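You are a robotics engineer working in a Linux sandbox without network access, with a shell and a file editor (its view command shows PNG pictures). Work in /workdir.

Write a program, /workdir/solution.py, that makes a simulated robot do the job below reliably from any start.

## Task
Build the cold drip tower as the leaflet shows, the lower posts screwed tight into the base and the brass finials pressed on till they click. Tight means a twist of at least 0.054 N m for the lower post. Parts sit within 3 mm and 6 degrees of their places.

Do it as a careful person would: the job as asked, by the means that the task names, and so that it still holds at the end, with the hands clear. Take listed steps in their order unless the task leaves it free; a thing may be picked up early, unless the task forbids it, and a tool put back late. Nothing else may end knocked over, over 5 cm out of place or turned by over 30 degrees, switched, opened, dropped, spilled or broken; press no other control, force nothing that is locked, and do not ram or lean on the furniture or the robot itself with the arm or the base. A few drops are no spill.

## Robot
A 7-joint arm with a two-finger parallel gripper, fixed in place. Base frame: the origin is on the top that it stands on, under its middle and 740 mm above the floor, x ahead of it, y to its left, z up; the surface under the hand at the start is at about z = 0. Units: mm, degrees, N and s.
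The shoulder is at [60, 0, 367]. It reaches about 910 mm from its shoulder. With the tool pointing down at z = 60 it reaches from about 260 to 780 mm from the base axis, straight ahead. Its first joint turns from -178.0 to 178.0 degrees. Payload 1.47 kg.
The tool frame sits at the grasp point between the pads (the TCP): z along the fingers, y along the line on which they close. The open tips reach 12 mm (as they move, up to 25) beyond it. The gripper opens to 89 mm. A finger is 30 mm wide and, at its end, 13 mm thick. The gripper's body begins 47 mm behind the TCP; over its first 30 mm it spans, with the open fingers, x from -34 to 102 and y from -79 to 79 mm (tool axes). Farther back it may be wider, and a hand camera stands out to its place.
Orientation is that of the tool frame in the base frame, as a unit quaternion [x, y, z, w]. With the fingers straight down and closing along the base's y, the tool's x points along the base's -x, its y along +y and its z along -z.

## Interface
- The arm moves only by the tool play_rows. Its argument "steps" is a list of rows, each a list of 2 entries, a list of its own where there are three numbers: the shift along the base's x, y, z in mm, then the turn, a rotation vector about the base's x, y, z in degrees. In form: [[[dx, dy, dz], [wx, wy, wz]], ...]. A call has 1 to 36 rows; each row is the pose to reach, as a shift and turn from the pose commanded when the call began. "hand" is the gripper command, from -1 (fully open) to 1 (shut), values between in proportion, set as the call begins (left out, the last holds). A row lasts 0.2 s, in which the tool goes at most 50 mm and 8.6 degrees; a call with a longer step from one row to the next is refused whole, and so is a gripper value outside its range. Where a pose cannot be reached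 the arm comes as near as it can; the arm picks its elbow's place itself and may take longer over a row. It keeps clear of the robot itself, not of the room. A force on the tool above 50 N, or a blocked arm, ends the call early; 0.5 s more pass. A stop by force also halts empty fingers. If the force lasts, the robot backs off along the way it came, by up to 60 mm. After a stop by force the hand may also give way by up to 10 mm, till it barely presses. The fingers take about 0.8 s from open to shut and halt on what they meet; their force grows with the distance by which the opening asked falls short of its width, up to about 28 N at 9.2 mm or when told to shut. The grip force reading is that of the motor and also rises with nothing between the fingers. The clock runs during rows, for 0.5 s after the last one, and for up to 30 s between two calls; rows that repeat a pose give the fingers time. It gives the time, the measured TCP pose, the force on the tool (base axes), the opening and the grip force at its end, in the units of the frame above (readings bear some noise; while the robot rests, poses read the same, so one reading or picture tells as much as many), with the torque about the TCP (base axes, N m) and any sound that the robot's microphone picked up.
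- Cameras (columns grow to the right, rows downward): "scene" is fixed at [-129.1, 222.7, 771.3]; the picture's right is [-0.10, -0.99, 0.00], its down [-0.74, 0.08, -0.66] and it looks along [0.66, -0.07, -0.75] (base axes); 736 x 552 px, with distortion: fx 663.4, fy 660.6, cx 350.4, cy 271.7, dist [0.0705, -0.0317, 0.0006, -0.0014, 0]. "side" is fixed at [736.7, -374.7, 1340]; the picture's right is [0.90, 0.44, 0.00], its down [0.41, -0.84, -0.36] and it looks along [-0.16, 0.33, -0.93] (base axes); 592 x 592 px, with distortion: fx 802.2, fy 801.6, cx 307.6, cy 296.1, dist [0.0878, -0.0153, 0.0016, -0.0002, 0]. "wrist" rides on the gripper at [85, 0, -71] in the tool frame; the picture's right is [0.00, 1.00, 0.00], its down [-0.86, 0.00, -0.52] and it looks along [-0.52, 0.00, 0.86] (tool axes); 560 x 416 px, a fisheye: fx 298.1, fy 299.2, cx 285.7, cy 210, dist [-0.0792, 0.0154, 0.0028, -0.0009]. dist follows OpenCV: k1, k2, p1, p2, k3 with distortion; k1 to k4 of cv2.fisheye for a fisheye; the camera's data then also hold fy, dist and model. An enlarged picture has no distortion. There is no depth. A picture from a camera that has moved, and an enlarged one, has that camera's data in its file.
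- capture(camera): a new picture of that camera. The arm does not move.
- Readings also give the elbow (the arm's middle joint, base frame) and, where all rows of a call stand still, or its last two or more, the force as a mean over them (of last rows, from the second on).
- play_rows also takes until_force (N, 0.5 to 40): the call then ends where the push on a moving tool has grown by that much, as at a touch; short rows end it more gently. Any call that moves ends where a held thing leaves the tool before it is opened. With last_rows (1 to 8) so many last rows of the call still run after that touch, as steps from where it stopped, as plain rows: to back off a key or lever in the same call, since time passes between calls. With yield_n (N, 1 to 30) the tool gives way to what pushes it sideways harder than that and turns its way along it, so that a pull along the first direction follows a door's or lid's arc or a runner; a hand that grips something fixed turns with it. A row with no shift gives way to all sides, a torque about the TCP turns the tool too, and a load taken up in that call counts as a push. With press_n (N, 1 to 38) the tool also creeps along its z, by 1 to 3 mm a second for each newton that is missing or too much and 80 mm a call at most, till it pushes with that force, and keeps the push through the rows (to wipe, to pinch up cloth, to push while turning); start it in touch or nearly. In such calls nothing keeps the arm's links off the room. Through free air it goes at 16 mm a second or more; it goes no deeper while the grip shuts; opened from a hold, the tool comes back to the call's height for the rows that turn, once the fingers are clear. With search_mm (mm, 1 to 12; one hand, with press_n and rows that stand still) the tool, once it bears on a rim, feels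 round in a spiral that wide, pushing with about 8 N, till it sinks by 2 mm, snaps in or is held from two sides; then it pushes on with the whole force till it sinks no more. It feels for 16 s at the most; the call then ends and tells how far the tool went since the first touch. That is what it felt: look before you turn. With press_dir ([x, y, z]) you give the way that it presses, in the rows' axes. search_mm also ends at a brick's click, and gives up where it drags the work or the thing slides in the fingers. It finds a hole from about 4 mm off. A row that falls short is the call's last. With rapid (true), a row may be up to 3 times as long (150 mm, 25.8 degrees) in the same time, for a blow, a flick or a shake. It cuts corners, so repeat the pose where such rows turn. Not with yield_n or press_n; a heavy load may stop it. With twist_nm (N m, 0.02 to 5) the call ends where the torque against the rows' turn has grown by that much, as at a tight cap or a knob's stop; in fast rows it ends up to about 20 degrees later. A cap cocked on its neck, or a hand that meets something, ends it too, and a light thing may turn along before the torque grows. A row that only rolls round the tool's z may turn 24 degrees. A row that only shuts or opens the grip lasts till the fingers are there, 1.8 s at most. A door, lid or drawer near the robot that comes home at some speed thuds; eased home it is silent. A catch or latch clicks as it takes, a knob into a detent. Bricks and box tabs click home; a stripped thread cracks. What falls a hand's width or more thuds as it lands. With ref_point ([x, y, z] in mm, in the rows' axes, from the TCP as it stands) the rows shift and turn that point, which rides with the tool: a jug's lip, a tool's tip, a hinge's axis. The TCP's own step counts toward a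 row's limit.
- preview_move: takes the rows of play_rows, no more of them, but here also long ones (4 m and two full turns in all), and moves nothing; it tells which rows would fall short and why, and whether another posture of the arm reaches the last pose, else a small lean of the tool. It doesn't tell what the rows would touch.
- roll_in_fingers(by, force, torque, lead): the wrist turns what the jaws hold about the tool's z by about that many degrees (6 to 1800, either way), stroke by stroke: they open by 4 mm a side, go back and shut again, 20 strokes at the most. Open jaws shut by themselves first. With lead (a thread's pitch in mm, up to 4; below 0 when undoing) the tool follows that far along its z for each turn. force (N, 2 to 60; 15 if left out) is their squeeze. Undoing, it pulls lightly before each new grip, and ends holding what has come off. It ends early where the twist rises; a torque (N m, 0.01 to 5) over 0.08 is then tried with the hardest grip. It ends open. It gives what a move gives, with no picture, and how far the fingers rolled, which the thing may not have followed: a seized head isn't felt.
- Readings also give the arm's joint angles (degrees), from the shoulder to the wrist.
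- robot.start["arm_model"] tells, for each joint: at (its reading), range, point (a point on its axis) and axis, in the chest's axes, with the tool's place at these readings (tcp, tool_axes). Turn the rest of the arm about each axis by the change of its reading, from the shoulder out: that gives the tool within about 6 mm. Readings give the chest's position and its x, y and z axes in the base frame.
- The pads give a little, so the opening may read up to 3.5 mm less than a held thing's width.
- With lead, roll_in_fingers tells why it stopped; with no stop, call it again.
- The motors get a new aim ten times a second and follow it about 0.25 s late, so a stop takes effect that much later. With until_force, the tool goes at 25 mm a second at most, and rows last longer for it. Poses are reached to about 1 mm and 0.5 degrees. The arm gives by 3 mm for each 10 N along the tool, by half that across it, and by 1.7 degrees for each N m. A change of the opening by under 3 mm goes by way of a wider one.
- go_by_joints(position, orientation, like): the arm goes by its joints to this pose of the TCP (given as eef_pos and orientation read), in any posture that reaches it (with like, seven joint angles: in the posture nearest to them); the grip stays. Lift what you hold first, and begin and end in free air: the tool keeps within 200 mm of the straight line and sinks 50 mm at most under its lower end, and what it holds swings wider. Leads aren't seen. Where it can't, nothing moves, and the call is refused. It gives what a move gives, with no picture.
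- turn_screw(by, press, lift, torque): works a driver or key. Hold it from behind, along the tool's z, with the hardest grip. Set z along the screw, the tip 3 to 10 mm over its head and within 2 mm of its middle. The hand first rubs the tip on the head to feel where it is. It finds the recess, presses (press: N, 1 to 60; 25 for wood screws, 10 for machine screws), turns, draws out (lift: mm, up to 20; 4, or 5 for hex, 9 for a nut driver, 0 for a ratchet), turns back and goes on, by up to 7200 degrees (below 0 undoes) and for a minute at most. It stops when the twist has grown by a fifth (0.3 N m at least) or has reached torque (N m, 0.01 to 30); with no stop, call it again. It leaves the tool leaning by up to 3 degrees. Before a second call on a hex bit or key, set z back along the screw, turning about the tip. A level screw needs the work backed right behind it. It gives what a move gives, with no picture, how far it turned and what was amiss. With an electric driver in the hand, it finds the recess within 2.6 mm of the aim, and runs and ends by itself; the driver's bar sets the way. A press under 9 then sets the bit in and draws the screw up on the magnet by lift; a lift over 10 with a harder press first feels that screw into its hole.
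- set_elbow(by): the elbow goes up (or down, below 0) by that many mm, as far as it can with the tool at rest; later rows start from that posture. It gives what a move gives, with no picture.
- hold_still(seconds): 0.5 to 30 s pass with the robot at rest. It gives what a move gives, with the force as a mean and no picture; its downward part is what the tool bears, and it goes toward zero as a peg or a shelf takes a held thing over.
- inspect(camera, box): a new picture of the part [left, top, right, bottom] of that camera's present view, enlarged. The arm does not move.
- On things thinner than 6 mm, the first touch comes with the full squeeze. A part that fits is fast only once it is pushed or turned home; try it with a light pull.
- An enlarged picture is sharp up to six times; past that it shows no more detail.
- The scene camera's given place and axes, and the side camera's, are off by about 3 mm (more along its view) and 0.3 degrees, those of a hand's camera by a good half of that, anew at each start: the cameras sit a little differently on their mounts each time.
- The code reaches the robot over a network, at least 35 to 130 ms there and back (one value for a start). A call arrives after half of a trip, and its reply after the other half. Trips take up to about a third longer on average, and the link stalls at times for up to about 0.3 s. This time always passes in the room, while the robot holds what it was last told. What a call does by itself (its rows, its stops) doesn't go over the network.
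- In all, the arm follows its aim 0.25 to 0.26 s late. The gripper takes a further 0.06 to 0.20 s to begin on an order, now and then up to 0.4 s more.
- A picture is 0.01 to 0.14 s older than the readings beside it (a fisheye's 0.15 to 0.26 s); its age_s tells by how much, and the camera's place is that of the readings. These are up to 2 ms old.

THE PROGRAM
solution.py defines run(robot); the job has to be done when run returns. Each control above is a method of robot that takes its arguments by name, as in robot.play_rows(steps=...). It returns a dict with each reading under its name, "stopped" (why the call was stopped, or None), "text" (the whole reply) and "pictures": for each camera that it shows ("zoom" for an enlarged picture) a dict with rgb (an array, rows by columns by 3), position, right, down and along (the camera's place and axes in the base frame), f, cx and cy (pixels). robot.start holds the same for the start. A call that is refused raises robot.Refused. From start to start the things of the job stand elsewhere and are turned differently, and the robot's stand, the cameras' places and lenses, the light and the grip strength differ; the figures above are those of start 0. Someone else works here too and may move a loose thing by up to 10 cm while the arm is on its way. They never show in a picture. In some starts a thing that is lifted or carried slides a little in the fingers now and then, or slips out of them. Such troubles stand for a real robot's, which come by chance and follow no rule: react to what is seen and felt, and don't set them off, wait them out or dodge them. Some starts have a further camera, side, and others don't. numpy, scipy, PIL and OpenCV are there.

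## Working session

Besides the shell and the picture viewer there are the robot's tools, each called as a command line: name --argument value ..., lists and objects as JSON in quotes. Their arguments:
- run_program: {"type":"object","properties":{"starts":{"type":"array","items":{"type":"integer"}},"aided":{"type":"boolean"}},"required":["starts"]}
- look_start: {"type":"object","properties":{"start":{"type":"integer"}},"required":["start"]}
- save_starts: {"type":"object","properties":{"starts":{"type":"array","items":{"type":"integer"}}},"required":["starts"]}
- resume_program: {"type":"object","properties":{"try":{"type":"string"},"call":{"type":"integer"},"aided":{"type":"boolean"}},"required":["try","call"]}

Start 0 reads:
time_s: 0.0
eef_pos: [354.6, 383.3, 302.6]
orientation: [0.0, 1.0, 0.0, 0.0]
ft_force: [0.2, 0.4, -0.7]
torque: [-0.02, 0.04, 0.01]
opening: 88.8
gripper_force: 0.1
joint angles: [46.7, 4.0, 5.8, 116.4, -0.5, 59.6, -127.2]
elbow: [105.6, 57.7, 655.6]
chest position: [-0.1, 0.2, 367.0]
chest axes: [[1.0, -0.0002, 0.0], [0.0002, 1.0, 0.0], [0.0, 0.0, 1.0]]
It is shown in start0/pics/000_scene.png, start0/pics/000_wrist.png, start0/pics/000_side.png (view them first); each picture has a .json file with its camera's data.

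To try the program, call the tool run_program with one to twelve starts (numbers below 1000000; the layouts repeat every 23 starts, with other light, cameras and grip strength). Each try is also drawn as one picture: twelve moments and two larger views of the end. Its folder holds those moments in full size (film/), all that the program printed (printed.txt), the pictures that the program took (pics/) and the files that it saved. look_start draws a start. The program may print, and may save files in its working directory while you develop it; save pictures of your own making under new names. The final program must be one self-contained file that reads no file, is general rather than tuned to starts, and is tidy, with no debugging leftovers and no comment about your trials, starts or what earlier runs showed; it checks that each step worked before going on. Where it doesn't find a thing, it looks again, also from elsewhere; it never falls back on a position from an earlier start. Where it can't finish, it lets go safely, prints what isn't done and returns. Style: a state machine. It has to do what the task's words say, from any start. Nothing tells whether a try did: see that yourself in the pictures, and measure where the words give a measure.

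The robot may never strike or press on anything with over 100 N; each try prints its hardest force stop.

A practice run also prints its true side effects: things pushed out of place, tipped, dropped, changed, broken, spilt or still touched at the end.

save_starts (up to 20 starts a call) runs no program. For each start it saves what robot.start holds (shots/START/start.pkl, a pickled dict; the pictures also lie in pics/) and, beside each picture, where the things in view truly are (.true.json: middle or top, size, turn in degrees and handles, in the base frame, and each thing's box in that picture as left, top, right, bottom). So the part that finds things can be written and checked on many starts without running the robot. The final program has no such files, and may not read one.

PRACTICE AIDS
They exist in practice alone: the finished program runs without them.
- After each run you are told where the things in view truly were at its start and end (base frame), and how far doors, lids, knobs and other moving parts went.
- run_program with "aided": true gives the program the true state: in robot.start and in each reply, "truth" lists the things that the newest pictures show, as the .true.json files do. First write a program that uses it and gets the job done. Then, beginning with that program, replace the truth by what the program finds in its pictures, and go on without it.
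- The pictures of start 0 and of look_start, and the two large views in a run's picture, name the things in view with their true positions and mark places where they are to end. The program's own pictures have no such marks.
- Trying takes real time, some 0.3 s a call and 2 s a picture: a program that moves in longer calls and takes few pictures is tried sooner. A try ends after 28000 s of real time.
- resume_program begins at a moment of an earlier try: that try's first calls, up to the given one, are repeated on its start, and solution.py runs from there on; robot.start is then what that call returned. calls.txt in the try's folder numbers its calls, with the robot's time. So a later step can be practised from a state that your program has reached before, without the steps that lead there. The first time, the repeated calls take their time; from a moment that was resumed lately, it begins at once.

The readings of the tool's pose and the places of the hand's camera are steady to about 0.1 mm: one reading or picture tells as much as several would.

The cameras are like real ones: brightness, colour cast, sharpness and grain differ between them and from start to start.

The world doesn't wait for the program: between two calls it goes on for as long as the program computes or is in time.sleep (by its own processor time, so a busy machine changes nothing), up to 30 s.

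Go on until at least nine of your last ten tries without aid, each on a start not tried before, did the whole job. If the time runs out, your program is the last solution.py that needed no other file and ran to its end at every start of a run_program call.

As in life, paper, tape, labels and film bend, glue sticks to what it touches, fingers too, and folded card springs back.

```bash
cd /workdir; ls -laR . | head -50; nproc; free -g; python3 -c "import cv2, numpy, scipy; print(cv2.__version__, numpy.__version__, scipy.__version__)"
```

```text
.:
total 16
drwxr-xr-x  4 agent agent 4096 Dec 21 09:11 .
drwxr-xr-x 22 root  root  4096 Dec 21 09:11 ..
drwxr-xr-x  2 agent agent 4096 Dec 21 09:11 pics
drwxr-xr-x  3 agent agent 4096 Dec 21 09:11 start0

./pics:
total 8
drwxr-xr-x 2 agent agent 4096 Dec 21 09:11 .
drwxr-xr-x 4 agent agent 4096 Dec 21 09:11 ..

./start0:
total 12
drwxr-xr-x 3 agent agent 4096 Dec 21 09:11 .
drwxr-xr-x 4 agent agent 4096 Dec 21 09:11 ..
drwxr-xr-x 2 agent agent 4096 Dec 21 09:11 pics

./start0/pics:
total 1348
drwxr-xr-x 2 agent agent   4096 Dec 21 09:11 .
drwxr-xr-x 3 agent agent   4096 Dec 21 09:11 ..
-rw-r--r-- 1 agent agent    276 Jan  1  1970 000_scene.json
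-rw-r--r-- 1 agent agent 550272 Jan  1  1970 000_scene.png
-rw-r--r-- 1 agent agent    273 Jan  1  1970 000_side.json
-rw-r--r-- 1 agent agent 470167 Jan  1  1970 000_side.png
-rw-r--r-- 1 agent agent    270 Jan  1  1970 000_wrist.json
-rw-r--r-- 1 agent agent 335672 Jan  1  1970 000_wrist.png
2
               total        used        free      shared  buff/cache   available
Mem:               3           0           3           0           0           3
Swap:              0           0           0
4.12.0 2.3.5 1.16.1
```

View /workdir/start0/pics/000_scene.png

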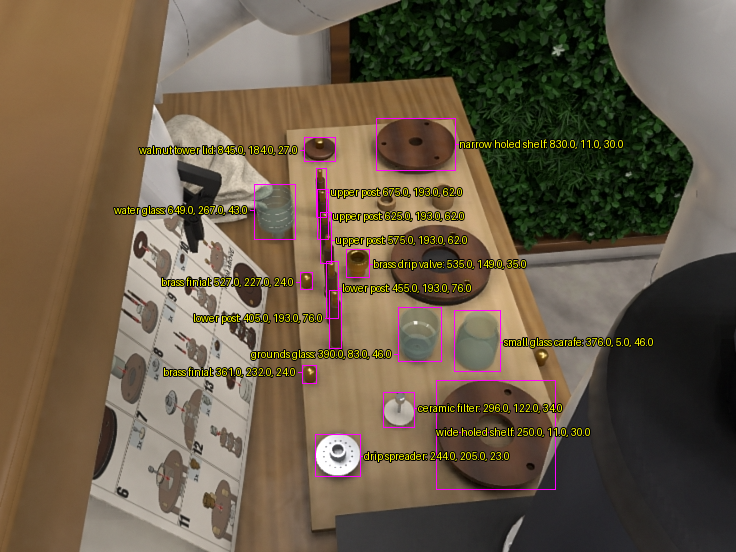

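View /workdir/start0/pics/000_wrist.png

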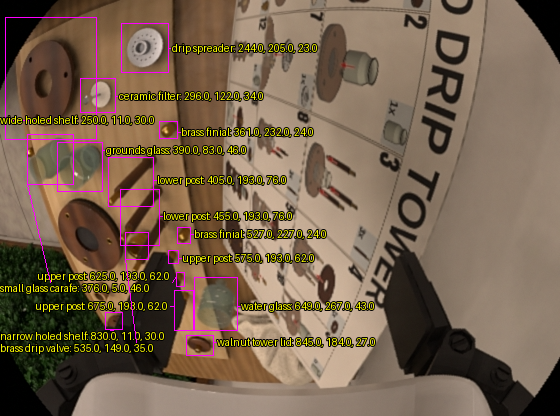

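View /workdir/start0/pics/000_side.png

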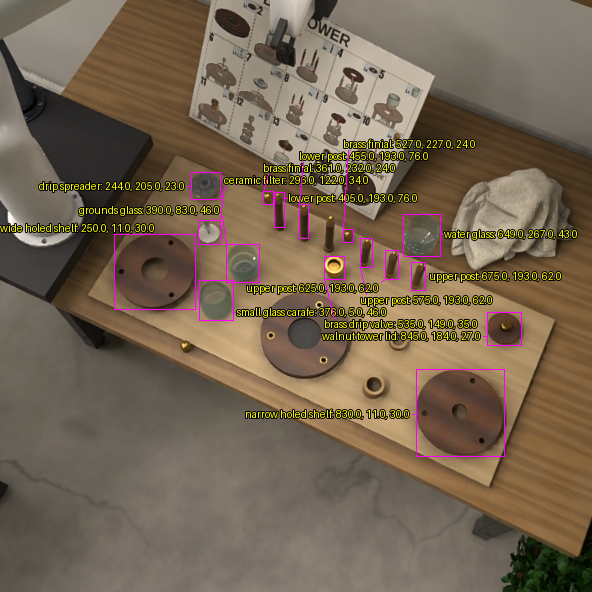

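```bash
cd /workdir; cat start0/pics/*.json
```

```text
{"position": [-129.1, 222.7, 771.3], "right": [-0.1025, -0.9947, 0.0], "down": [-0.7436, 0.0766, -0.6642], "along": [0.6607, -0.0681, -0.7476], "f": 663.4, "cx": 350.4, "cy": 271.7, "fy": 660.6, "dist": [0.0705, -0.0317, 0.0006, -0.0014, 0], "model": "radial", "age_s": 0.121}{"position": [736.7, -374.7, 1340.0], "right": [0.8981, 0.4397, 0.0], "down": [0.4096, -0.8366, -0.3638], "along": [-0.16, 0.3267, -0.9315], "f": 802.2, "cx": 307.6, "cy": 296.1, "fy": 801.6, "dist": [0.0878, -0.0153, 0.0016, -0.0002, 0], "model": "radial", "age_s": 0.107}{"position": [269.5, 382.9, 372.7], "right": [0.0003, 1.0, -0.0009], "down": [0.8565, 0.0002, 0.5161], "along": [0.5161, -0.0009, -0.8565], "f": 298.1, "cx": 285.7, "cy": 210.0, "fy": 299.2, "dist": [-0.0792, 0.0154, 0.0028, -0.0009], "model": "fisheye", "age_s": 0.178}
```

save_starts --starts '[0,1,2,3,4,5,6,7,8,9,10,11]'

```text
shots/0: start.pkl, pics/000_scene.true.json, pics/000_wrist.true.json, pics/000_side.true.json
shots/1: start.pkl, pics/000_scene.true.json, pics/000_wrist.true.json, pics/000_side.true.json
shots/2: start.pkl, pics/000_scene.true.json, pics/000_wrist.true.json, pics/000_side.true.json
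shots/3: start.pkl, pics/000_scene.true.json, pics/000_wrist.true.json, pics/000_side.true.json
shots/4: start.pkl, pics/000_scene.true.json, pics/000_wrist.true.json, pics/000_side.true.json
shots/5: start.pkl, pics/000_scene.true.json, pics/000_wrist.true.json, pics/000_side.true.json
shots/6: start.pkl, pics/000_scene.true.json, pics/000_wrist.true.json, pics/000_side.true.json
shots/7: start.pkl, pics/000_scene.true.json, pics/000_wrist.true.json, pics/000_side.true.json
shots/8: start.pkl, pics/000_scene.true.json, pics/000_wrist.true.json, pics/000_side.true.json
shots/9: start.pkl, pics/000_scene.true.json, pics/000_wrist.true.json, pics/000_side.true.json
shots/10: start.pkl, pics/000_scene.true.json, pics/000_wrist.true.json, pics/000_side.true.json
shots/11: start.pkl, pics/000_scene.true.json, pics/000_wrist.true.json, pics/000_side.true.json
```

```bash
cd /workdir; ls shots/0 shots/0/pics; cat shots/0/pics/000_side.true.json; echo; python3 -c "
import pickle
d=pickle.load(open('shots/0/start.pkl','rb'))
for k,v in d.items():
    if k=='pictures':
        for c,p in v.items(): print(c,{a:(b if a!='rgb' else b.shape) for a,b in p.items()})
    else: print(k,':',v)
"
```

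```text
shots/0:
pics
start.pkl

shots/0/pics:
000_scene.json
000_scene.png
000_scene.true.json
000_side.json
000_side.png
000_side.true.json
000_wrist.json
000_wrist.png
000_wrist.true.json
{"time_s": 0.0, "things": [{"name": "upper post", "centre": [575.0, 193.0, 62.0], "size": [15.0, 15.0, 100.0], "yaw": 0.0, "tilt": 0, "foot_top_z": [12.0, 112.0], "box": [360, 238, 372, 267]}, {"name": "upper post", "centre": [625.0, 193.0, 62.0], "size": [15.0, 15.0, 100.0], "yaw": 0.0, "tilt": 0, "foot_top_z": [12.0, 112.0], "box": [385, 250, 398, 279]}, {"name": "upper post", "centre": [675.0, 193.0, 62.0], "size": [15.0, 15.0, 100.0], "yaw": 0.0, "tilt": 0, "foot_top_z": [12.0, 112.0], "box": [411, 262, 425, 290]}, {"name": "wide holed shelf", "centre": [250.0, 11.0, 30.0], "size": [142.0, 142.0, 8.0], "yaw": 0.0, "tilt": 0, "foot_top_z": [26.0, 34.0], "box": [114, 234, 195, 309]}, {"name": "narrow holed shelf", "centre": [830.0, 11.0, 30.0], "size": [142.0, 142.0, 8.0], "yaw": 0.0, "tilt": 0, "foot_top_z": [26.0, 34.0], "box": [416, 369, 504, 456]}, {"name": "small glass carafe", "centre": [376.0, 5.0, 46.0], "size": [56.0, 56.0, 68.0], "yaw": 178.0, "tilt": 0, "foot_top_z": [12.0, 80.0], "box": [199, 280, 233, 320]}, {"name": "grounds glass", "centre": [390.0, 83.0, 46.0], "size": [54.0, 54.0, 63.0], "yaw": 0.0, "tilt": 0, "foot_top_z": [14.0, 77.0], "box": [226, 244, 259, 282]}, {"name": "ceramic filter", "centre": [296.0, 122.0, 34.0], "size": [39.0, 39.0, 44.0], "yaw": 108.0, "tilt": 0, "foot_top_z": [12.0, 56.0], "box": [198, 220, 220, 244]}, {"name": "drip spreader", "centre": [244.0, 205.0, 23.0], "size": [54.0, 54.0, 21.0], "yaw": 118.0, "tilt": 0, "foot_top_z": [12.0, 33.0], "box": [191, 172, 220, 199]}, {"name": "brass drip valve", "centre": [535.0, 149.0, 35.0], "size":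 [34.0, 34.0, 46.0], "yaw": -90.0, "tilt": 0, "foot_top_z": [12.0, 58.0], "box": [324, 256, 344, 279]}, {"name": "water glass", "centre": [649.0, 267.0, 43.0], "size": [58.0, 58.0, 86.0], "yaw": -93.0, "tilt": 0, "foot_top_z": [0.0, 86.0], "box": [403, 214, 440, 256]}, {"name": "walnut tower lid", "centre": [845.0, 184.0, 27.0], "size": [58.0, 58.0, 29.0], "yaw": 43.0, "tilt": 0, "foot_top_z": [12.0, 41.0], "box": [487, 312, 521, 345]}, {"name": "lower post", "centre": [405.0, 193.0, 76.0], "size": [15.0, 15.0, 123.0], "yaw": 0.0, "tilt": 0, "foot_top_z": [14.0, 137.0], "box": [274, 192, 284, 227]}, {"name": "brass finial", "centre": [361.0, 232.0, 24.0], "size": [18.0, 18.0, 24.0], "yaw": 35.0, "tilt": 0, "foot_top_z": [12.0, 36.0], "box": [263, 191, 273, 204]}, {"name": "lower post", "centre": [455.0, 193.0, 76.0], "size": [15.0, 15.0, 123.0], "yaw": 0.0, "tilt": 0, "foot_top_z": [14.0, 137.0], "box": [299, 204, 308, 238]}, {"name": "brass finial", "centre": [527.0, 227.0, 24.0], "size": [18.0, 18.0, 24.0], "yaw": 116.0, "tilt": 0, "foot_top_z": [12.0, 36.0], "box": [343, 229, 353, 242]}]}
stopped : None
text : time_s: 0.0
eef_pos: [354.6, 383.3, 302.6]
orientation: [0.0, 1.0, 0.0, 0.0]
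ft_force: [0.2, 0.4, -0.7]
torque: [-0.02, 0.04, 0.01]
opening: 88.8
gripper_force: 0.1
joint angles: [46.7, 4.0, 5.8, 116.4, -0.5, 59.6, -127.2]
elbow: [105.6, 57.7, 655.6]
chest position: [-0.1, 0.2, 367.0]
chest axes: [[1.0, -0.0002, 0.0], [0.0002, 1.0, 0.0], [0.0, 0.0, 1.0]]
time_s : 0.0
eef_pos : [354.6, 383.3, 302.6]
orientation : [0.0, 1.0, 0.0, 0.0]
ft_force : [0.2, 0.4, -0.7]
torque : [-0.02, 0.04, 0.01]
opening : 88.8
gripper_force : 0.1
joint angles : [46.7, 4.0, 5.8, 116.4, -0.5, 59.6, -127.2]
elbow : [105.6, 57.7, 655.6]
chest position : [-0.1, 0.2, 367.0]
chest axes : [[1.0, -0.0002, 0.0], [0.0002, 1.0, 0.0], [0.0, 0.0, 1.0]]
scene {'position': array([-129.1,  222.7,  771.3]), 'right': array([-0.1025, -0.9947,  0.    ]), 'down': array([-0.7436,  0.0766, -0.6642]), 'along': array([ 0.6607, -0.0681, -0.7476]), 'f': 663.4, 'cx': 350.4, 'cy': 271.7, 'fy': 660.6, 'dist': array([ 0.0705, -0.0317,  0.0006, -0.0014,  0.    ]), 'model': 'radial', 'age_s': 0.121, 'rgb': (552, 736, 3)}
wrist {'position': array([269.5, 382.9, 372.7]), 'right': array([ 3.e-04,  1.e+00, -9.e-04]), 'down': array([8.565e-01, 2.000e-04, 5.161e-01]), 'along': array([ 0.5161, -0.0009, -0.8565]), 'f': 298.1, 'cx': 285.7, 'cy': 210.0, 'fy': 299.2, 'dist': array([-0.0792,  0.0154,  0.0028, -0.0009]), 'model': 'fisheye', 'age_s': 0.178, 'rgb': (416, 560, 3)}
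side {'position': array([ 736.7, -374.7, 1340. ]), 'right': array([0.8981, 0.4397, 0.    ]), 'down': array([ 0.4096, -0.8366, -0.3638]), 'along': array([-0.16  ,  0.3267, -0.9315]), 'f': 802.2, 'cx': 307.6, 'cy': 296.1, 'fy': 801.6, 'dist': array([ 0.0878, -0.0153,  0.0016, -0.0002,  0.    ]), 'model': 'radial', 'age_s': 0.107, 'rgb': (592, 592, 3)}
arm_model : {'at': [46.74, 3.99, 5.85, 116.38, -0.47, 59.64, -127.17], 'range': [[-175.0, 175.0], [-116.0, 118.0], [-175.0, 175.0], [-3.0, 181.0], [-175.0, 175.0], [-95.0, 178.0], [-175.0, 175.0]], 'point': [[60.0, 0.0, 0.0], [60.0, 0.0, 0.0], [74.0, 14.8, 292.3], [105.8, 56.5, 288.7], [308.6, 322.7, 182.5], [308.6, 322.7, 182.5], [354.5, 383.3, 85.5]], 'axis': [[0.0, 0.0, 1.0], [-0.7283, 0.6853, 0.0], [0.0477, 0.0507, 0.9976], [-0.7941, 0.6077, 0.0071], [0.5216, 0.6875, -0.5053], [-0.7967, 0.6044, 0.0], [0.0, 0.0001, -1.0]], 'slides': [False, False, False, False, False, False, False], 'tcp': [354.5, 383.3, -64.3], 'tool_axes': [[-1.0, 0.0002, 0.0], [0.0002, 1.0, 0.0001], [0.0, 0.0001, -1.0]]}
```

save_starts --starts '[12,13,14,15,16,17,18,19,20,21,22]'

```text
shots/12: start.pkl, pics/000_scene.true.json, pics/000_wrist.true.json, pics/000_side.true.json
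shots/13: start.pkl, pics/000_scene.true.json, pics/000_wrist.true.json, pics/000_side.true.json
shots/14: start.pkl, pics/000_scene.true.json, pics/000_wrist.true.json, pics/000_side.true.json
shots/15: start.pkl, pics/000_scene.true.json, pics/000_wrist.true.json, pics/000_side.true.json
shots/16: start.pkl, pics/000_scene.true.json, pics/000_wrist.true.json, pics/000_side.true.json
shots/17: start.pkl, pics/000_scene.true.json, pics/000_wrist.true.json, pics/000_side.true.json
shots/18: start.pkl, pics/000_scene.true.json, pics/000_wrist.true.json, pics/000_side.true.json
shots/19: start.pkl, pics/000_scene.true.json, pics/000_wrist.true.json, pics/000_side.true.json
shots/20: start.pkl, pics/000_scene.true.json, pics/000_wrist.true.json, pics/000_side.true.json
shots/21: start.pkl, pics/000_scene.true.json, pics/000_wrist.true.json, pics/000_side.true.json
shots/22: start.pkl, pics/000_scene.true.json, pics/000_wrist.true.json, pics/000_side.true.json
```

```bash
cd /workdir; mkdir -p tmp; cat > tmp/mont.py <<'E'
import pickle, cv2, numpy as np
ims=[]
for s in range(23):
    d=pickle.load(open(f'shots/{s}/start.pkl','rb'))
    print(s,list(d['pictures']),d['eef_pos'],d['orientation'],d['pictures']['scene']['position'],d['pictures']['scene']['rgb'].shape,d['pictures']['wrist']['rgb'].shape, d['chest position'])
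    im=cv2.resize(d['pictures']['scene']['rgb'][...,::-1],(640,480)).copy()
    cv2.putText(im,str(s),(10,30),0,1,(0,255,255),2)
    ims.append(im)
ims.append(ims[0]*0)
for k in range(4):
    a=ims[k*6:k*6+6]
    cv2.imwrite(f'tmp/m{k}.png',np.vstack([np.hstack(a[:3]),np.hstack(a[3:])]))
E
python3 tmp/mont.py
```

```text
0 ['scene', 'wrist', 'side'] [354.6, 383.3, 302.6] [0.0, 1.0, 0.0, 0.0] [-129.1  222.7  771.3] (552, 736, 3) (416, 560, 3) [-0.1, 0.2, 367.0]
1 ['scene', 'wrist', 'side'] [393.8, -204.4, 313.6] [0.0, 1.0, 0.0, 0.0] [-332.5 -339.1  667.6] (552, 736, 3) (416, 560, 3) [-0.0, 0.2, 366.9]
2 ['scene', 'wrist', 'side'] [308.5, 291.7, 323.4] [0.0, 1.0, 0.0, 0.0] [  34.3 -471.1  705.5] (552, 736, 3) (416, 560, 3) [0.1, -0.0, 367.1]
3 ['scene', 'wrist', 'side'] [455.9, -80.8, 325.5] [0.0, 1.0, 0.0, 0.0] [ -65.4 -477.8  655.4] (552, 736, 3) (416, 560, 3) [-0.0, -0.1, 367.2]
4 ['scene', 'wrist', 'side'] [476.7, -240.7, 294.4] [0.0, 1.0, 0.0, 0.0] [ -48.9 -373.9  727.8] (552, 736, 3) (416, 560, 3) [0.0, -0.0, 367.1]
5 ['scene', 'wrist', 'side'] [462.3, 253.9, 316.8] [0.0, 1.0, 0.0, 0.0] [  27.6 -423.1  785.1] (552, 736, 3) (416, 560, 3) [-0.1, 0.2, 367.0]
6 ['scene', 'wrist', 'side'] [461.2, -37.1, 300.7] [0.0, 1.0, 0.0, 0.0] [-334.  -208.8  728.1] (552, 736, 3) (416, 560, 3) [-0.2, -0.2, 366.9]
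7 ['scene', 'wrist', 'side'] [364.3, -300.7, 264.7] [0.0, 1.0, 0.0, 0.0] [-277.3 -294.8  849.7] (552, 736, 3) (416, 560, 3) [-0.3, 0.2, 366.9]
8 ['scene', 'wrist', 'side'] [490.0, -212.6, 257.0] [0.0, 1.0, 0.0, 0.0] [ 366.1 -931.4  890.5] (552, 736, 3) (416, 560, 3) [-0.1, -0.0, 366.9]
9 ['scene', 'wrist', 'side'] [261.0, -381.6, 331.6] [0.0, 1.0, 0.0, 0.0] [-347.4 -172.4  659.5] (552, 736, 3) (416, 560, 3) [-0.0, 0.0, 367.2]
10 ['scene', 'wrist', 'side'] [384.0, -30.6, 362.2] [0.0, 1.0, 0.0, 0.0] [   1.5 -519.9  712. ] (552, 736, 3) (416, 560, 3) [0.2, 0.0, 367.0]
11 ['scene', 'wrist', 'side'] [421.7, -253.2, 345.3] [0.0, 1.0, 0.0, 0.0] [  50.  -500.   595.9] (552, 736, 3) (416, 560, 3) [-0.0, -0.1, 367.0]
12 ['scene', 'wrist', 'side'] [451.4, 285.1, 270.7] [0.0, 1.0, 0.0, 0.0] [ 181.4 -425.6  879. ] (552, 736, 3) (416, 560, 3) [0.1, -0.0, 366.8]
13 ['scene', 'wrist', 'side'] [393.1, -41.8, 348.8] [0.0, 1.0, 0.0, 0.0] [ 296.  -593.6 1082.9] (552, 736, 3) (416, 560, 3) [0.1, -0.2, 367.1]
14 ['scene', 'wrist', 'side'] [453.9, -42.6, 336.5] [0.0, 1.0, 0.0, 0.0] [ 505.3 -864.6  917.1] (552, 736, 3) (416, 560, 3) [0.2, -0.1, 366.9]
15 ['scene', 'wrist', 'side'] [216.8, 328.8, 299.4] [0.0, 1.0, 0.0, 0.0] [  32.3 -394.3  778.7] (552, 736, 3) (416, 560, 3) [0.0, -0.0, 366.8]
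16 ['scene', 'wrist', 'side'] [455.2, 84.2, 280.3] [0.0, 1.0, 0.0, 0.0] [ 220.  -650.   755.8] (552, 736, 3) (416, 560, 3) [0.1, 0.1, 366.9]
17 ['scene', 'wrist', 'side'] [358.9, -294.6, 304.0] [0.0, 1.0, 0.0, 0.0] [-285.7 -266.2  820.6] (552, 736, 3) (416, 560, 3) [0.1, 0.2, 366.9]
18 ['scene', 'wrist', 'side'] [488.7, -215.5, 298.1] [0.0, 1.0, 0.0, 0.0] [ 995.8 -309.3  909.7] (552, 736, 3) (416, 560, 3) [-0.1, 0.1, 366.9]
19 ['scene', 'wrist', 'side'] [373.2, -337.8, 278.6] [0.0, 1.0, 0.0, 0.0] [-339.5 -385.   702.8] (552, 736, 3) (416, 560, 3) [0.0, 0.0, 367.0]
20 ['scene', 'wrist', 'side'] [291.1, 299.3, 275.8] [0.0, 1.0, 0.0, 0.0] [-205.7   47.6  781.7] (552, 736, 3) (416, 560, 3) [-0.1, -0.1, 366.9]
21 ['scene', 'wrist', 'side'] [271.7, 361.8, 253.0] [0.0, 1.0, 0.0, 0.0] [ 967.5 -298.4  945.1] (552, 736, 3) (416, 560, 3) [-0.1, -0.1, 366.8]
22 ['scene', 'wrist', 'side'] [312.7, -373.3, 296.0] [0.0, 1.0, 0.0, 0.0] [-335.3  -83.   651.8] (552, 736, 3) (416, 560, 3) [0.0, 0.0, 366.9]
```

View /workdir/tmp/m0.png

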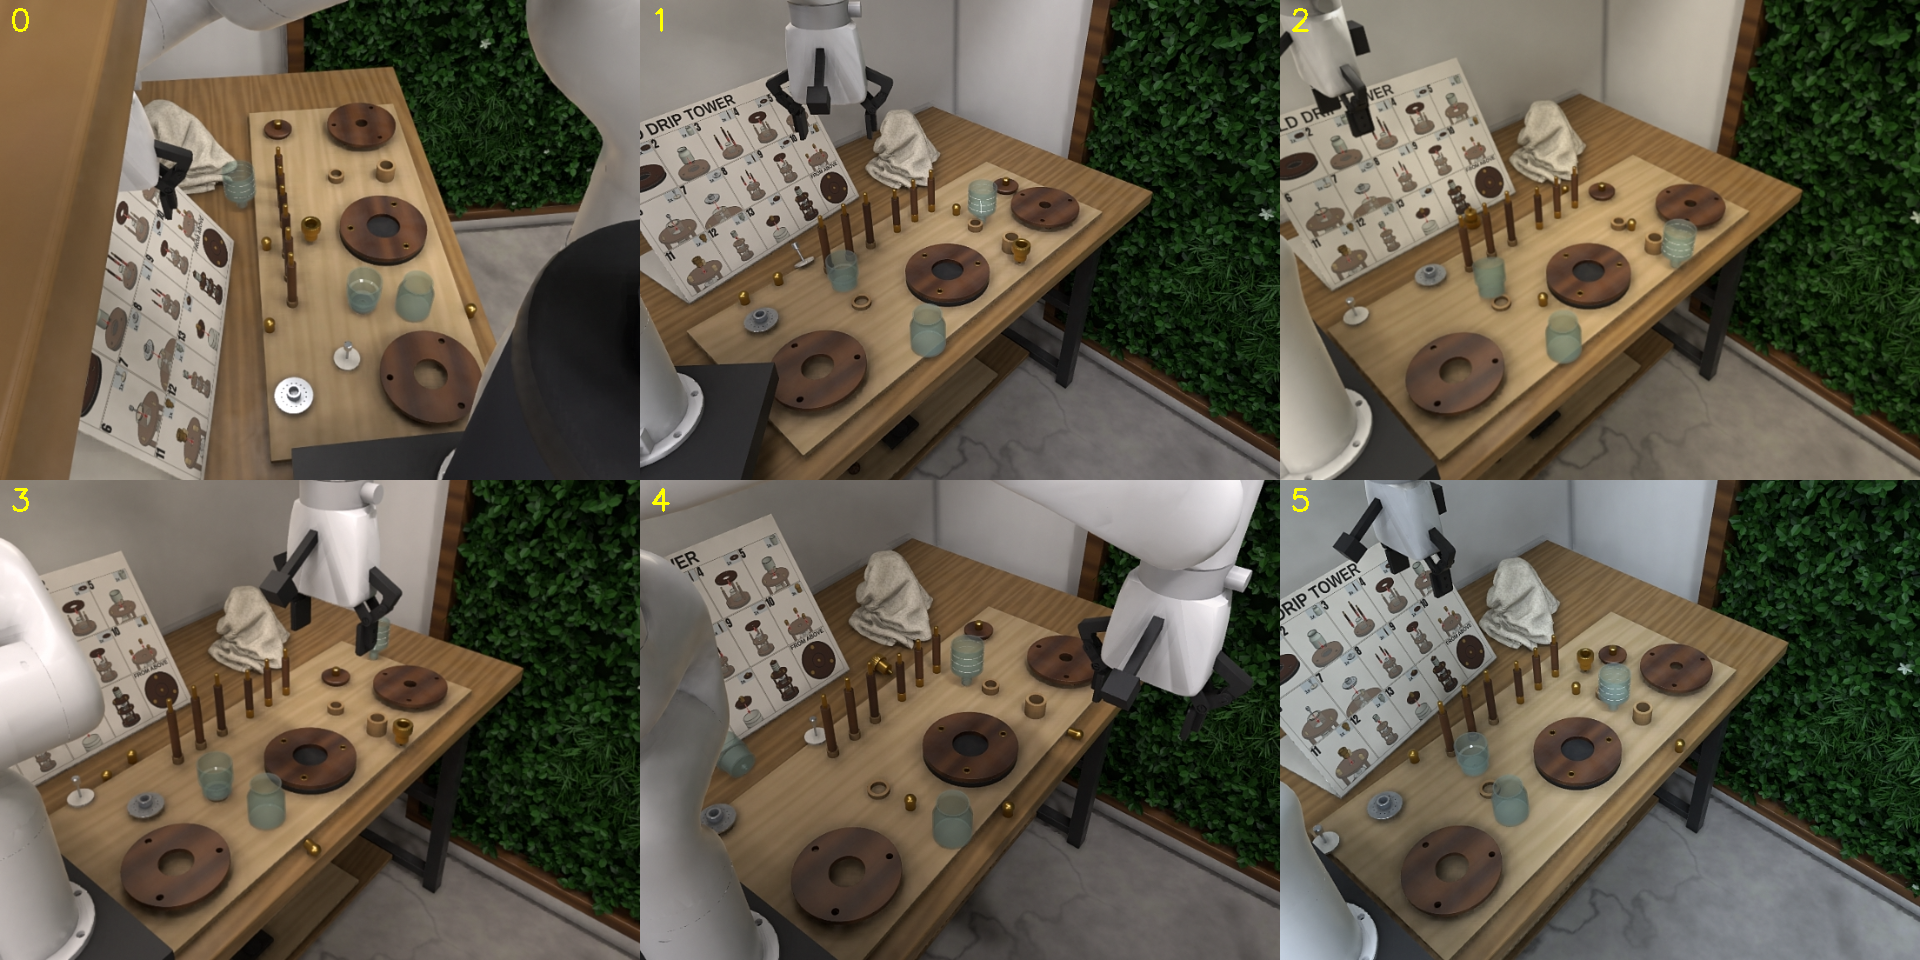

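View /workdir/tmp/m1.png

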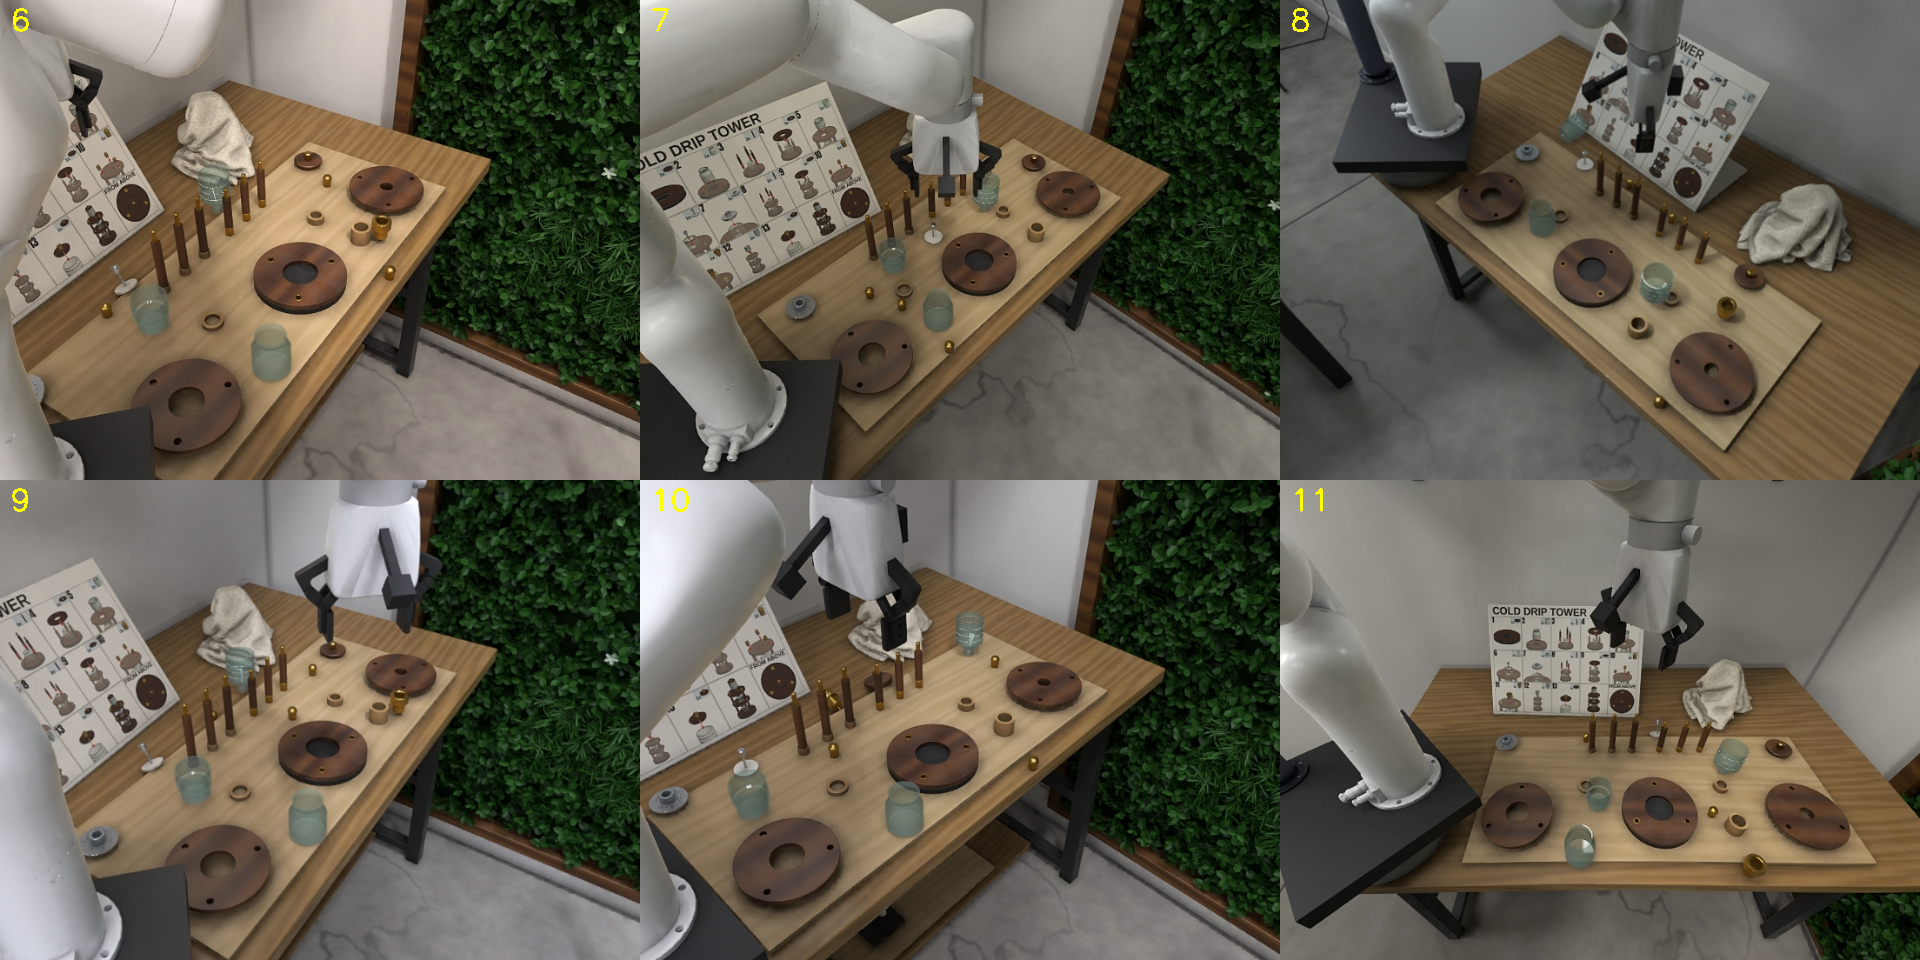

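```bash
cd /workdir; cat > tmp/tr.py <<'E'
import json,glob
for s in range(23):
    T={}
    for c in ['side','scene','wrist']:
        for t in json.load(open(f'shots/{s}/pics/000_{c}.true.json'))['things']:
            T[(t['name'],tuple(t['centre']))]=t
    print('--',s,len(T))
    out=[]
    for k in sorted(T):
        t=T[k]
        if 'post' in t['name'] and t['tilt']==0: 
            out.append('%s%s'%(t['name'][0],tuple(int(v) for v in t['centre'][:2])));continue
        nm=t['name'].split()[-1] if 'glass' not in t['name'][-5:] and 'shelf' not in t['name'] else t['name'].split()[0]
        out.append('%s%s'%(nm,tuple(int(v) for v in t['centre']))+(' T%d'%t['tilt'] if t['tilt'] else '')+(' y%d'%t['yaw'] if 'shelf' in t['name'] else ''))
    print(' '.join(out).replace(', ',','))
E
python3 tmp/tr.py
```

```text
-- 0 16
valve(535,149,35) finial(361,232,24) finial(527,227,24) filter(296,122,34) spreader(244,205,23) grounds(390,83,46) l(405,193) l(455,193) narrow(830,11,30) y0 carafe(376,5,46) u(575,193) u(625,193) u(675,193) lid(845,184,27) water(649,267,43) wide(250,11,30) y0
-- 1 16
valve(434,-504,35) finial(346,-18,24) finial(600,-393,24) filter(457,-92,28) T34 spreader(296,-59,23) grounds(379,-184,44) l(423,-150) l(458,-185) narrow(595,-579,30) y-45 carafe(239,-331,46) u(543,-270) u(578,-305) u(614,-341) lid(693,-509,27) water(568,-443,55) wide(185,-169,30) y-45
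-- 2 16
valve(495,310,23) T180 finial(441,33,24) finial(702,59,24) filter(205,231,34) spreader(343,224,23) grounds(397,117,43) T20 l(405,193) l(455,193) narrow(830,11,30) y0 carafe(398,-64,46) u(575,193) u(625,193) u(675,193) lid(747,183,27) water(679,-68,55) wide(250,11,30) y0
-- 3 16
valve(679,-67,35) finial(365,264,12) finial(402,-99,9) T86 filter(251,236,34) spreader(301,143,23) grounds(390,83,46) l(405,193) l(455,193) narrow(830,11,30) y0 carafe(402,-10,46) u(575,193) u(625,193) u(675,193) lid(777,150,27) water(900,143,55) wide(250,11,30) y0
-- 4 16
valve(624,280,14) T75 finial(395,25,24) finial(479,-91,12) filter(416,242,34) spreader(209,228,23) grounds(299,301,27) T80 l(405,193) l(455,193) narrow(830,11,30) y0 carafe(393,-53,46) u(575,193) u(625,193) u(675,193) lid(822,201,27) water(681,129,55) wide(250,11,30) y0
-- 5 16
valve(723,155,35) finial(354,230,24) finial(663,129,24) filter(164,199,34) spreader(261,185,23) grounds(407,136,44) l(405,193) l(455,193) narrow(830,11,30) y0 carafe(381,24,46) u(575,193) u(625,193) u(675,193) lid(790,138,27) water(675,47,55) wide(250,11,30) y0
-- 6 16
valve(467,-527,35) finial(385,-518,12) finial(388,-62,24) filter(452,-84,28) T27 spreader(255,40,20) T28 grounds(346,-131,44) l(423,-150) l(458,-185) narrow(595,-579,30) y-45 carafe(232,-290,46) u(543,-270) u(578,-305) u(614,-341) lid(735,-457,27) water(631,-257,43) wide(185,-169,30) y-45
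-- 7 16
valve(652,-392,35) finial(204,-304,24) finial(324,-151,24) filter(476,-274,34) spreader(296,-23,23) grounds(395,-194,44) l(423,-150) l(458,-185) narrow(595,-579,30) y-45 carafe(267,-284,46) u(543,-270) u(578,-305) u(614,-341) lid(714,-517,27) water(563,-389,55) wide(185,-169,30) y-45
-- 8 16
valve(639,-467,35) finial(501,-624,12) finial(574,-235,24) filter(392,-61,34) spreader(257,-23,23) grounds(362,48,27) T80 l(423,-150) l(458,-185) narrow(595,-579,30) y-45 carafe(297,-245,46) u(543,-270) u(578,-305) u(614,-341) lid(706,-385,27) water(513,-426,55) wide(185,-169,30) y-45
-- 9 16
valve(483,-534,35) finial(516,-339,24) finial(656,-410,24) filter(446,-77,28) T26 spreader(277,-8,23) grounds(342,-149,44) l(423,-150) l(458,-185) narrow(595,-579,30) y-45 carafe(231,-303,46) u(543,-270) u(578,-305) u(614,-341) lid(731,-473,27) water(646,-262,43) wide(185,-169,30) y-45
-- 10 16
valve(525,267,14) T75 finial(655,-101,12) finial(832,134,24) filter(315,224,34) spreader(195,241,23) grounds(273,134,44) l(405,193) l(455,193) narrow(830,11,30) y0 carafe(413,-48,46) u(575,193) u(625,193) u(675,193) lid(630,263,21) T17 water(828,202,55) wide(250,11,30) y0
-- 11 16
valve(418,-548,23) finial(438,-115,24) finial(472,-448,24) filter(595,-227,28) T27 spreader(285,21,23) grounds(322,-264,44) l(423,-150) l(458,-185) narrow(595,-579,30) y-45 carafe(221,-312,46) u(543,-270) u(578,-305) u(614,-341) lid(750,-476,27) water(593,-413,55) wide(185,-169,30) y-45
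-- 12 16
valve(698,-93,23) finial(346,129,24) finial(409,48,24) filter(200,142,34) spreader(289,242,23) grounds(614,302,27) T80 l(405,193) l(455,193) narrow(830,11,30) y0 carafe(418,-21,46) u(575,193) u(625,193) u(675,193) lid(774,141,27) water(666,138,55) wide(250,11,30) y0
-- 13 16
valve(784,-444,35) finial(231,25,12) finial(388,-20,12) filter(366,-159,34) spreader(261,-22,23) grounds(303,-115,44) l(423,-150) l(458,-185) narrow(595,-579,30) y-45 carafe(267,-284,46) u(543,-270) u(578,-305) u(614,-341) lid(641,-448,27) water(419,-522,55) wide(185,-169,30) y-45
-- 14 16
valve(688,-387,35) finial(345,11,12) finial(425,-206,24) filter(501,-130,28) T24 spreader(330,-102,23) grounds(270,-45,44) l(423,-150) l(458,-185) narrow(595,-579,30) y-45 carafe(223,-306,46) u(543,-270) u(578,-305) u(614,-341) lid(760,-433,27) water(519,-476,55) wide(185,-169,30) y-45
-- 15 16
valve(657,286,23) finial(260,120,24) finial(666,-72,24) filter(162,172,34) spreader(307,230,23) grounds(515,300,27) T80 l(405,193) l(455,193) narrow(830,11,30) y0 carafe(413,-63,46) u(575,193) u(625,193) u(675,193) lid(836,162,27) water(690,83,55) wide(250,11,30) y0
-- 16 16
valve(748,150,35) finial(262,166,24) finial(632,-87,12) filter(355,186,34) spreader(201,219,23) grounds(365,61,43) T19 l(405,193) l(455,193) narrow(830,11,30) y0 carafe(390,-12,46) u(575,193) u(625,193) u(675,193) lid(843,220,27) water(681,58,55) wide(250,11,30) y0
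-- 17 16
valve(423,-486,26) T75 finial(320,-153,24) finial(567,-365,24) filter(433,-95,34) spreader(260,30,23) grounds(509,-111,28) T75 l(423,-150) l(458,-185) narrow(595,-579,30) y-45 carafe(290,-274,46) u(543,-270) u(578,-305) u(614,-341) lid(636,-245,15) water(740,-525,55) wide(185,-169,30) y-45
-- 18 16
valve(569,282,14) T75 finial(296,-88,12) finial(710,-98,12) filter(340,202,34) spreader(246,206,23) grounds(393,44,43) T19 l(405,193) l(455,193) narrow(830,11,30) y0 carafe(374,-61,46) u(575,193) u(625,193) u(675,193) lid(775,139,27) water(690,34,55) wide(250,11,30) y0
-- 19 16
valve(476,-493,36) finial(331,-151,24) finial(599,-227,12) filter(332,-64,34) spreader(268,13,23) grounds(335,-217,46) l(423,-150) l(458,-185) narrow(595,-579,30) y-45 carafe(283,-288,46) u(543,-270) u(578,-305) u(614,-341) lid(741,-423,27) water(586,-408,55) wide(185,-169,30) y-45
-- 20 16
valve(758,202,35) finial(377,146,24) finial(705,155,24) filter(376,263,27) T23 spreader(223,248,21) T33 grounds(674,-76,44) l(405,193) l(455,193) narrow(830,11,30) y0 carafe(383,-55,46) u(575,193) u(625,193) u(675,193) lid(857,216,27) water(647,257,43) wide(250,11,30) y0
-- 21 16
valve(659,-38,35) finial(428,112,24) finial(766,108,24) filter(218,235,34) spreader(310,241,23) grounds(330,132,44) l(405,193) l(455,193) narrow(830,11,30) y0 carafe(361,-22,46) u(575,193) u(625,193) u(675,193) lid(865,184,27) water(638,287,43) wide(250,11,30) y0
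-- 22 16
valve(675,-341,35) finial(421,-514,24) finial(422,-66,12) filter(238,-3,34) spreader(327,-30,23) grounds(380,-203,43) T19 l(423,-150) l(458,-185) narrow(595,-579,30) y-45 carafe(262,-305,46) u(543,-270) u(578,-305) u(614,-341) lid(680,-443,27) water(500,-449,55) wide(185,-169,30) y-45
```

```bash
cd /workdir; cat > solution.py <<'E'
import numpy as np, cv2
def run(robot):
    print(robot.start.get('truth'))
    P=robot.start['pictures']
    def z(cam,box,name):
        r=robot.inspect(camera=cam,box=box)
        p=r['pictures']['zoom']
        print(name,{k:(v if k!='rgb' else v.shape) for k,v in p.items()})
        cv2.imwrite(name+'.png',p['rgb'][...,::-1])
    # leaflet
    z('scene',[235,135,425,280],'leaf_all')
    for i,(x,y) in enumerate([(235,150),(300,150),(345,150),(235,205),(300,205),(345,205)]):
        z('scene',[x,y,x+85,y+70],'leaf_%d'%i)
E
```

```text
(no output)
```

run_program --starts '[11]' --aided true

```text
start 11: the program ran to its end; ended at 1 s after 7 calls; force stops 0; side effects: none; picture: runs/003_start11/film.png
truly, at the start (base frame, mm): upper post middle [543.0, -270.0, 62.0], turned -45.0 degrees; upper post middle [578.0, -305.0, 62.0], turned -45.0 degrees; upper post middle [614.0, -341.0, 62.0], turned -45.0 degrees; wide holed shelf middle [185.0, -169.0, 30.0], turned -45.0 degrees; narrow holed shelf middle [595.0, -579.0, 30.0], turned -45.0 degrees; small glass carafe middle [221.0, -312.0, 46.0], turned -175.0 degrees; grounds glass middle [322.0, -264.0, 44.0], turned 33.0 degrees; ceramic filter middle [595.0, -227.0, 28.0], turned 109.0 degrees; drip spreader middle [285.0, 21.0, 23.0], turned 74.0 degrees; brass drip valve middle [418.0, -548.0, 23.0], turned -144.0 degrees; water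 glass middle [593.0, -413.0, 55.0], turned -128.0 degrees; walnut tower lid middle [750.0, -476.0, 27.0], turned -20.0 degrees; lower post middle [423.0, -150.0, 76.0], turned -45.0 degrees; brass finial middle [472.0, -448.0, 24.0], turned -41.0 degrees; lower post middle [458.0, -185.0, 76.0], turned -45.0 degrees; brass finial middle [438.0, -115.0, 24.0], turned -94.0 degrees
truly, at the end (base frame, mm): upper post middle [543.0, -270.0, 62.0], turned -45.0 degrees; upper post middle [578.0, -305.0, 62.0], turned -45.0 degrees; upper post middle [614.0, -341.0, 62.0], turned -45.0 degrees; wide holed shelf middle [185.0, -169.0, 30.0], turned -45.0 degrees; narrow holed shelf middle [595.0, -579.0, 30.0], turned -45.0 degrees; small glass carafe middle [221.0, -312.0, 46.0], turned -175.0 degrees; grounds glass middle [322.0, -264.0, 44.0], turned 33.0 degrees; ceramic filter middle [595.0, -227.0, 28.0], turned 109.0 degrees; drip spreader middle [285.0, 21.0, 23.0], turned 74.0 degrees; brass drip valve middle [418.0, -548.0, 23.0], turned -144.0 degrees; water glass middle [593.0, -413.0, 55.0], turned -128.0 degrees; walnut tower lid middle [750.0, -476.0, 27.0], turned -20.0 degrees; lower post middle [423.0, -150.0, 76.0], turned -45.0 degrees; brass finial middle [472.0, -448.0, 24.0], turned -41.0 degrees; lower post middle [458.0, -185.0, 76.0], turned -45.0 degrees; brass finial middle [438.0, -115.0, 24.0], turned -94.0 degrees
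0, 27.0], 'size': [58.0, 58.0, 29.0], 'yaw': -20.0, 'tilt': 0, 'foot_top_z': [12.0, 41.0]}, {'name': 'lower post', 'centre': [423.0, -150.0, 76.0], 'size': [15.0, 15.0, 123.0], 'yaw': -45.0, 'tilt': 0, 'foot_top_z': [14.0, 137.0]}, {'name': 'brass finial', 'centre': [472.0, -448.0, 24.0], 'size': [18.0, 18.0, 24.0], 'yaw': -41.0, 'tilt': 0, 'foot_top_z': [12.0, 36.0]}, {'name': 'lower post', 'centre': [458.0, -185.0, 76.0], 'size': [15.0, 15.0, 123.0], 'yaw': -45.0, 'tilt': 0, 'foot_top_z': [14.0, 137.0]}, {'name': 'brass finial', 'centre': [438.0, -115.0, 24.0], 'size': [18.0, 18.0, 24.0], 'yaw': -94.0, 'tilt': 0, 'foot_top_z': [12.0, 36.0]}]
leaf_all {'position': array([  50. , -500. ,  595.9]), 'right': array([ 0.7052, -0.709 ,  0.    ]), 'down': array([-0.4779, -0.4754, -0.7387]), 'along': array([ 0.5237,  0.5209, -0.6741]), 'f': 1321.2, 'cx': 444.1, 'cy': 518.5, 'age_s': 0.099, 'rgb': (550, 736, 3)}
leaf_0 {'position': array([  50. , -500. ,  595.9]), 'right': array([ 0.7052, -0.709 ,  0.    ]), 'down': array([-0.4779, -0.4754, -0.7387]), 'along': array([ 0.5237,  0.5209, -0.6741]), 'f': 2733.0, 'cx': 937.2, 'cy': 956.1, 'age_s': 0.095, 'rgb': (550, 736, 3)}
leaf_1 {'position': array([  50. , -500. ,  595.9]), 'right': array([ 0.7052, -0.709 ,  0.    ]), 'down': array([-0.4779, -0.4754, -0.7387]), 'along': array([ 0.5237,  0.5209, -0.6741]), 'f': 2742.8, 'cx': 429.7, 'cy': 960.1, 'age_s': 0.111, 'rgb': (550, 736, 3)}
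leaf_2 {'position': array([  50. , -500. ,  595.9]), 'right': array([ 0.7052, -0.709 ,  0.    ]), 'down': array([-0.4779, -0.4754, -0.7387]), 'along': array([ 0.5237,  0.5209, -0.6741]), 'f': 2739.5, 'cx': 75.4, 'cy': 959.0, 'age_s': 0.097, 'rgb': (550, 736, 3)}
leaf_3 {'position': array([  50. , -500. ,  595.9]), 'right': array([ 0.7052, -0.709 ,  0.    ]), 'down': array([-0.4779, -0.4754, -0.7387]), 'along': array([ 0.5237,  0.5209, -0.6741]), 'f': 2720.2, 'cx': 936.1, 'cy': 524.4, 'age_s': 0.103, 'rgb': (550, 736, 3)}
leaf_4 {'position': array([  50. , -500. ,  595.9]), 'right': array([ 0.7052, -0.709 ,  0.    ]), 'down': array([-0.4779, -0.4754, -0.7387]), 'along': array([ 0.5237,  0.5209, -0.6741]), 'f': 2717.0, 'cx': 429.4, 'cy': 524.4, 'age_s': 0.079, 'rgb': (550, 736, 3)}
leaf_5 {'position': array([  50. , -500. ,  595.9]), 'right': array([ 0.7052, -0.709 ,  0.    ]), 'down': array([-0.4779, -0.4754, -0.7387]), 'along': array([ 0.5237,  0.5209, -0.6741]), 'f': 2717.0, 'cx': 77.5, 'cy': 524.4, 'age_s': 0.075, 'rgb': (550, 736, 3)}
```

```bash
cd /workdir; ls -R runs | head -50; cd runs/003_start11; python3 -c "
import cv2,numpy as np,glob
f=lambda i: cv2.imread(glob.glob('**/leaf_%d.png'%i,recursive=True)[0])
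cv2.imwrite('../../tmp/leaf.png',np.vstack([np.hstack([f(0),f(1),f(2)]),np.hstack([f(3),f(4),f(5)])]))"
```

```text
runs:
003_start11

runs/003_start11:
calls.txt
film
film.png
leaf_0.png
leaf_1.png
leaf_2.png
leaf_3.png
leaf_4.png
leaf_5.png
leaf_all.png
pics
printed.txt
solution.py

runs/003_start11/film:
00_0s.png
01_0s.png
02_0s.png
03_0s.png
04_0s.png
05_0s.png
06_1s.png
07_1s.png
08_1s.png
09_1s.png
10_1s.png
11_1s.png

runs/003_start11/pics:
000_scene.json
000_scene.png
000_side.json
000_side.png
000_wrist.json
000_wrist.png
001_zoom.json
001_zoom.png
002_zoom.json
002_zoom.png
003_zoom.json
003_zoom.png
004_zoom.json
004_zoom.png
005_zoom.json
005_zoom.png
006_zoom.json
```

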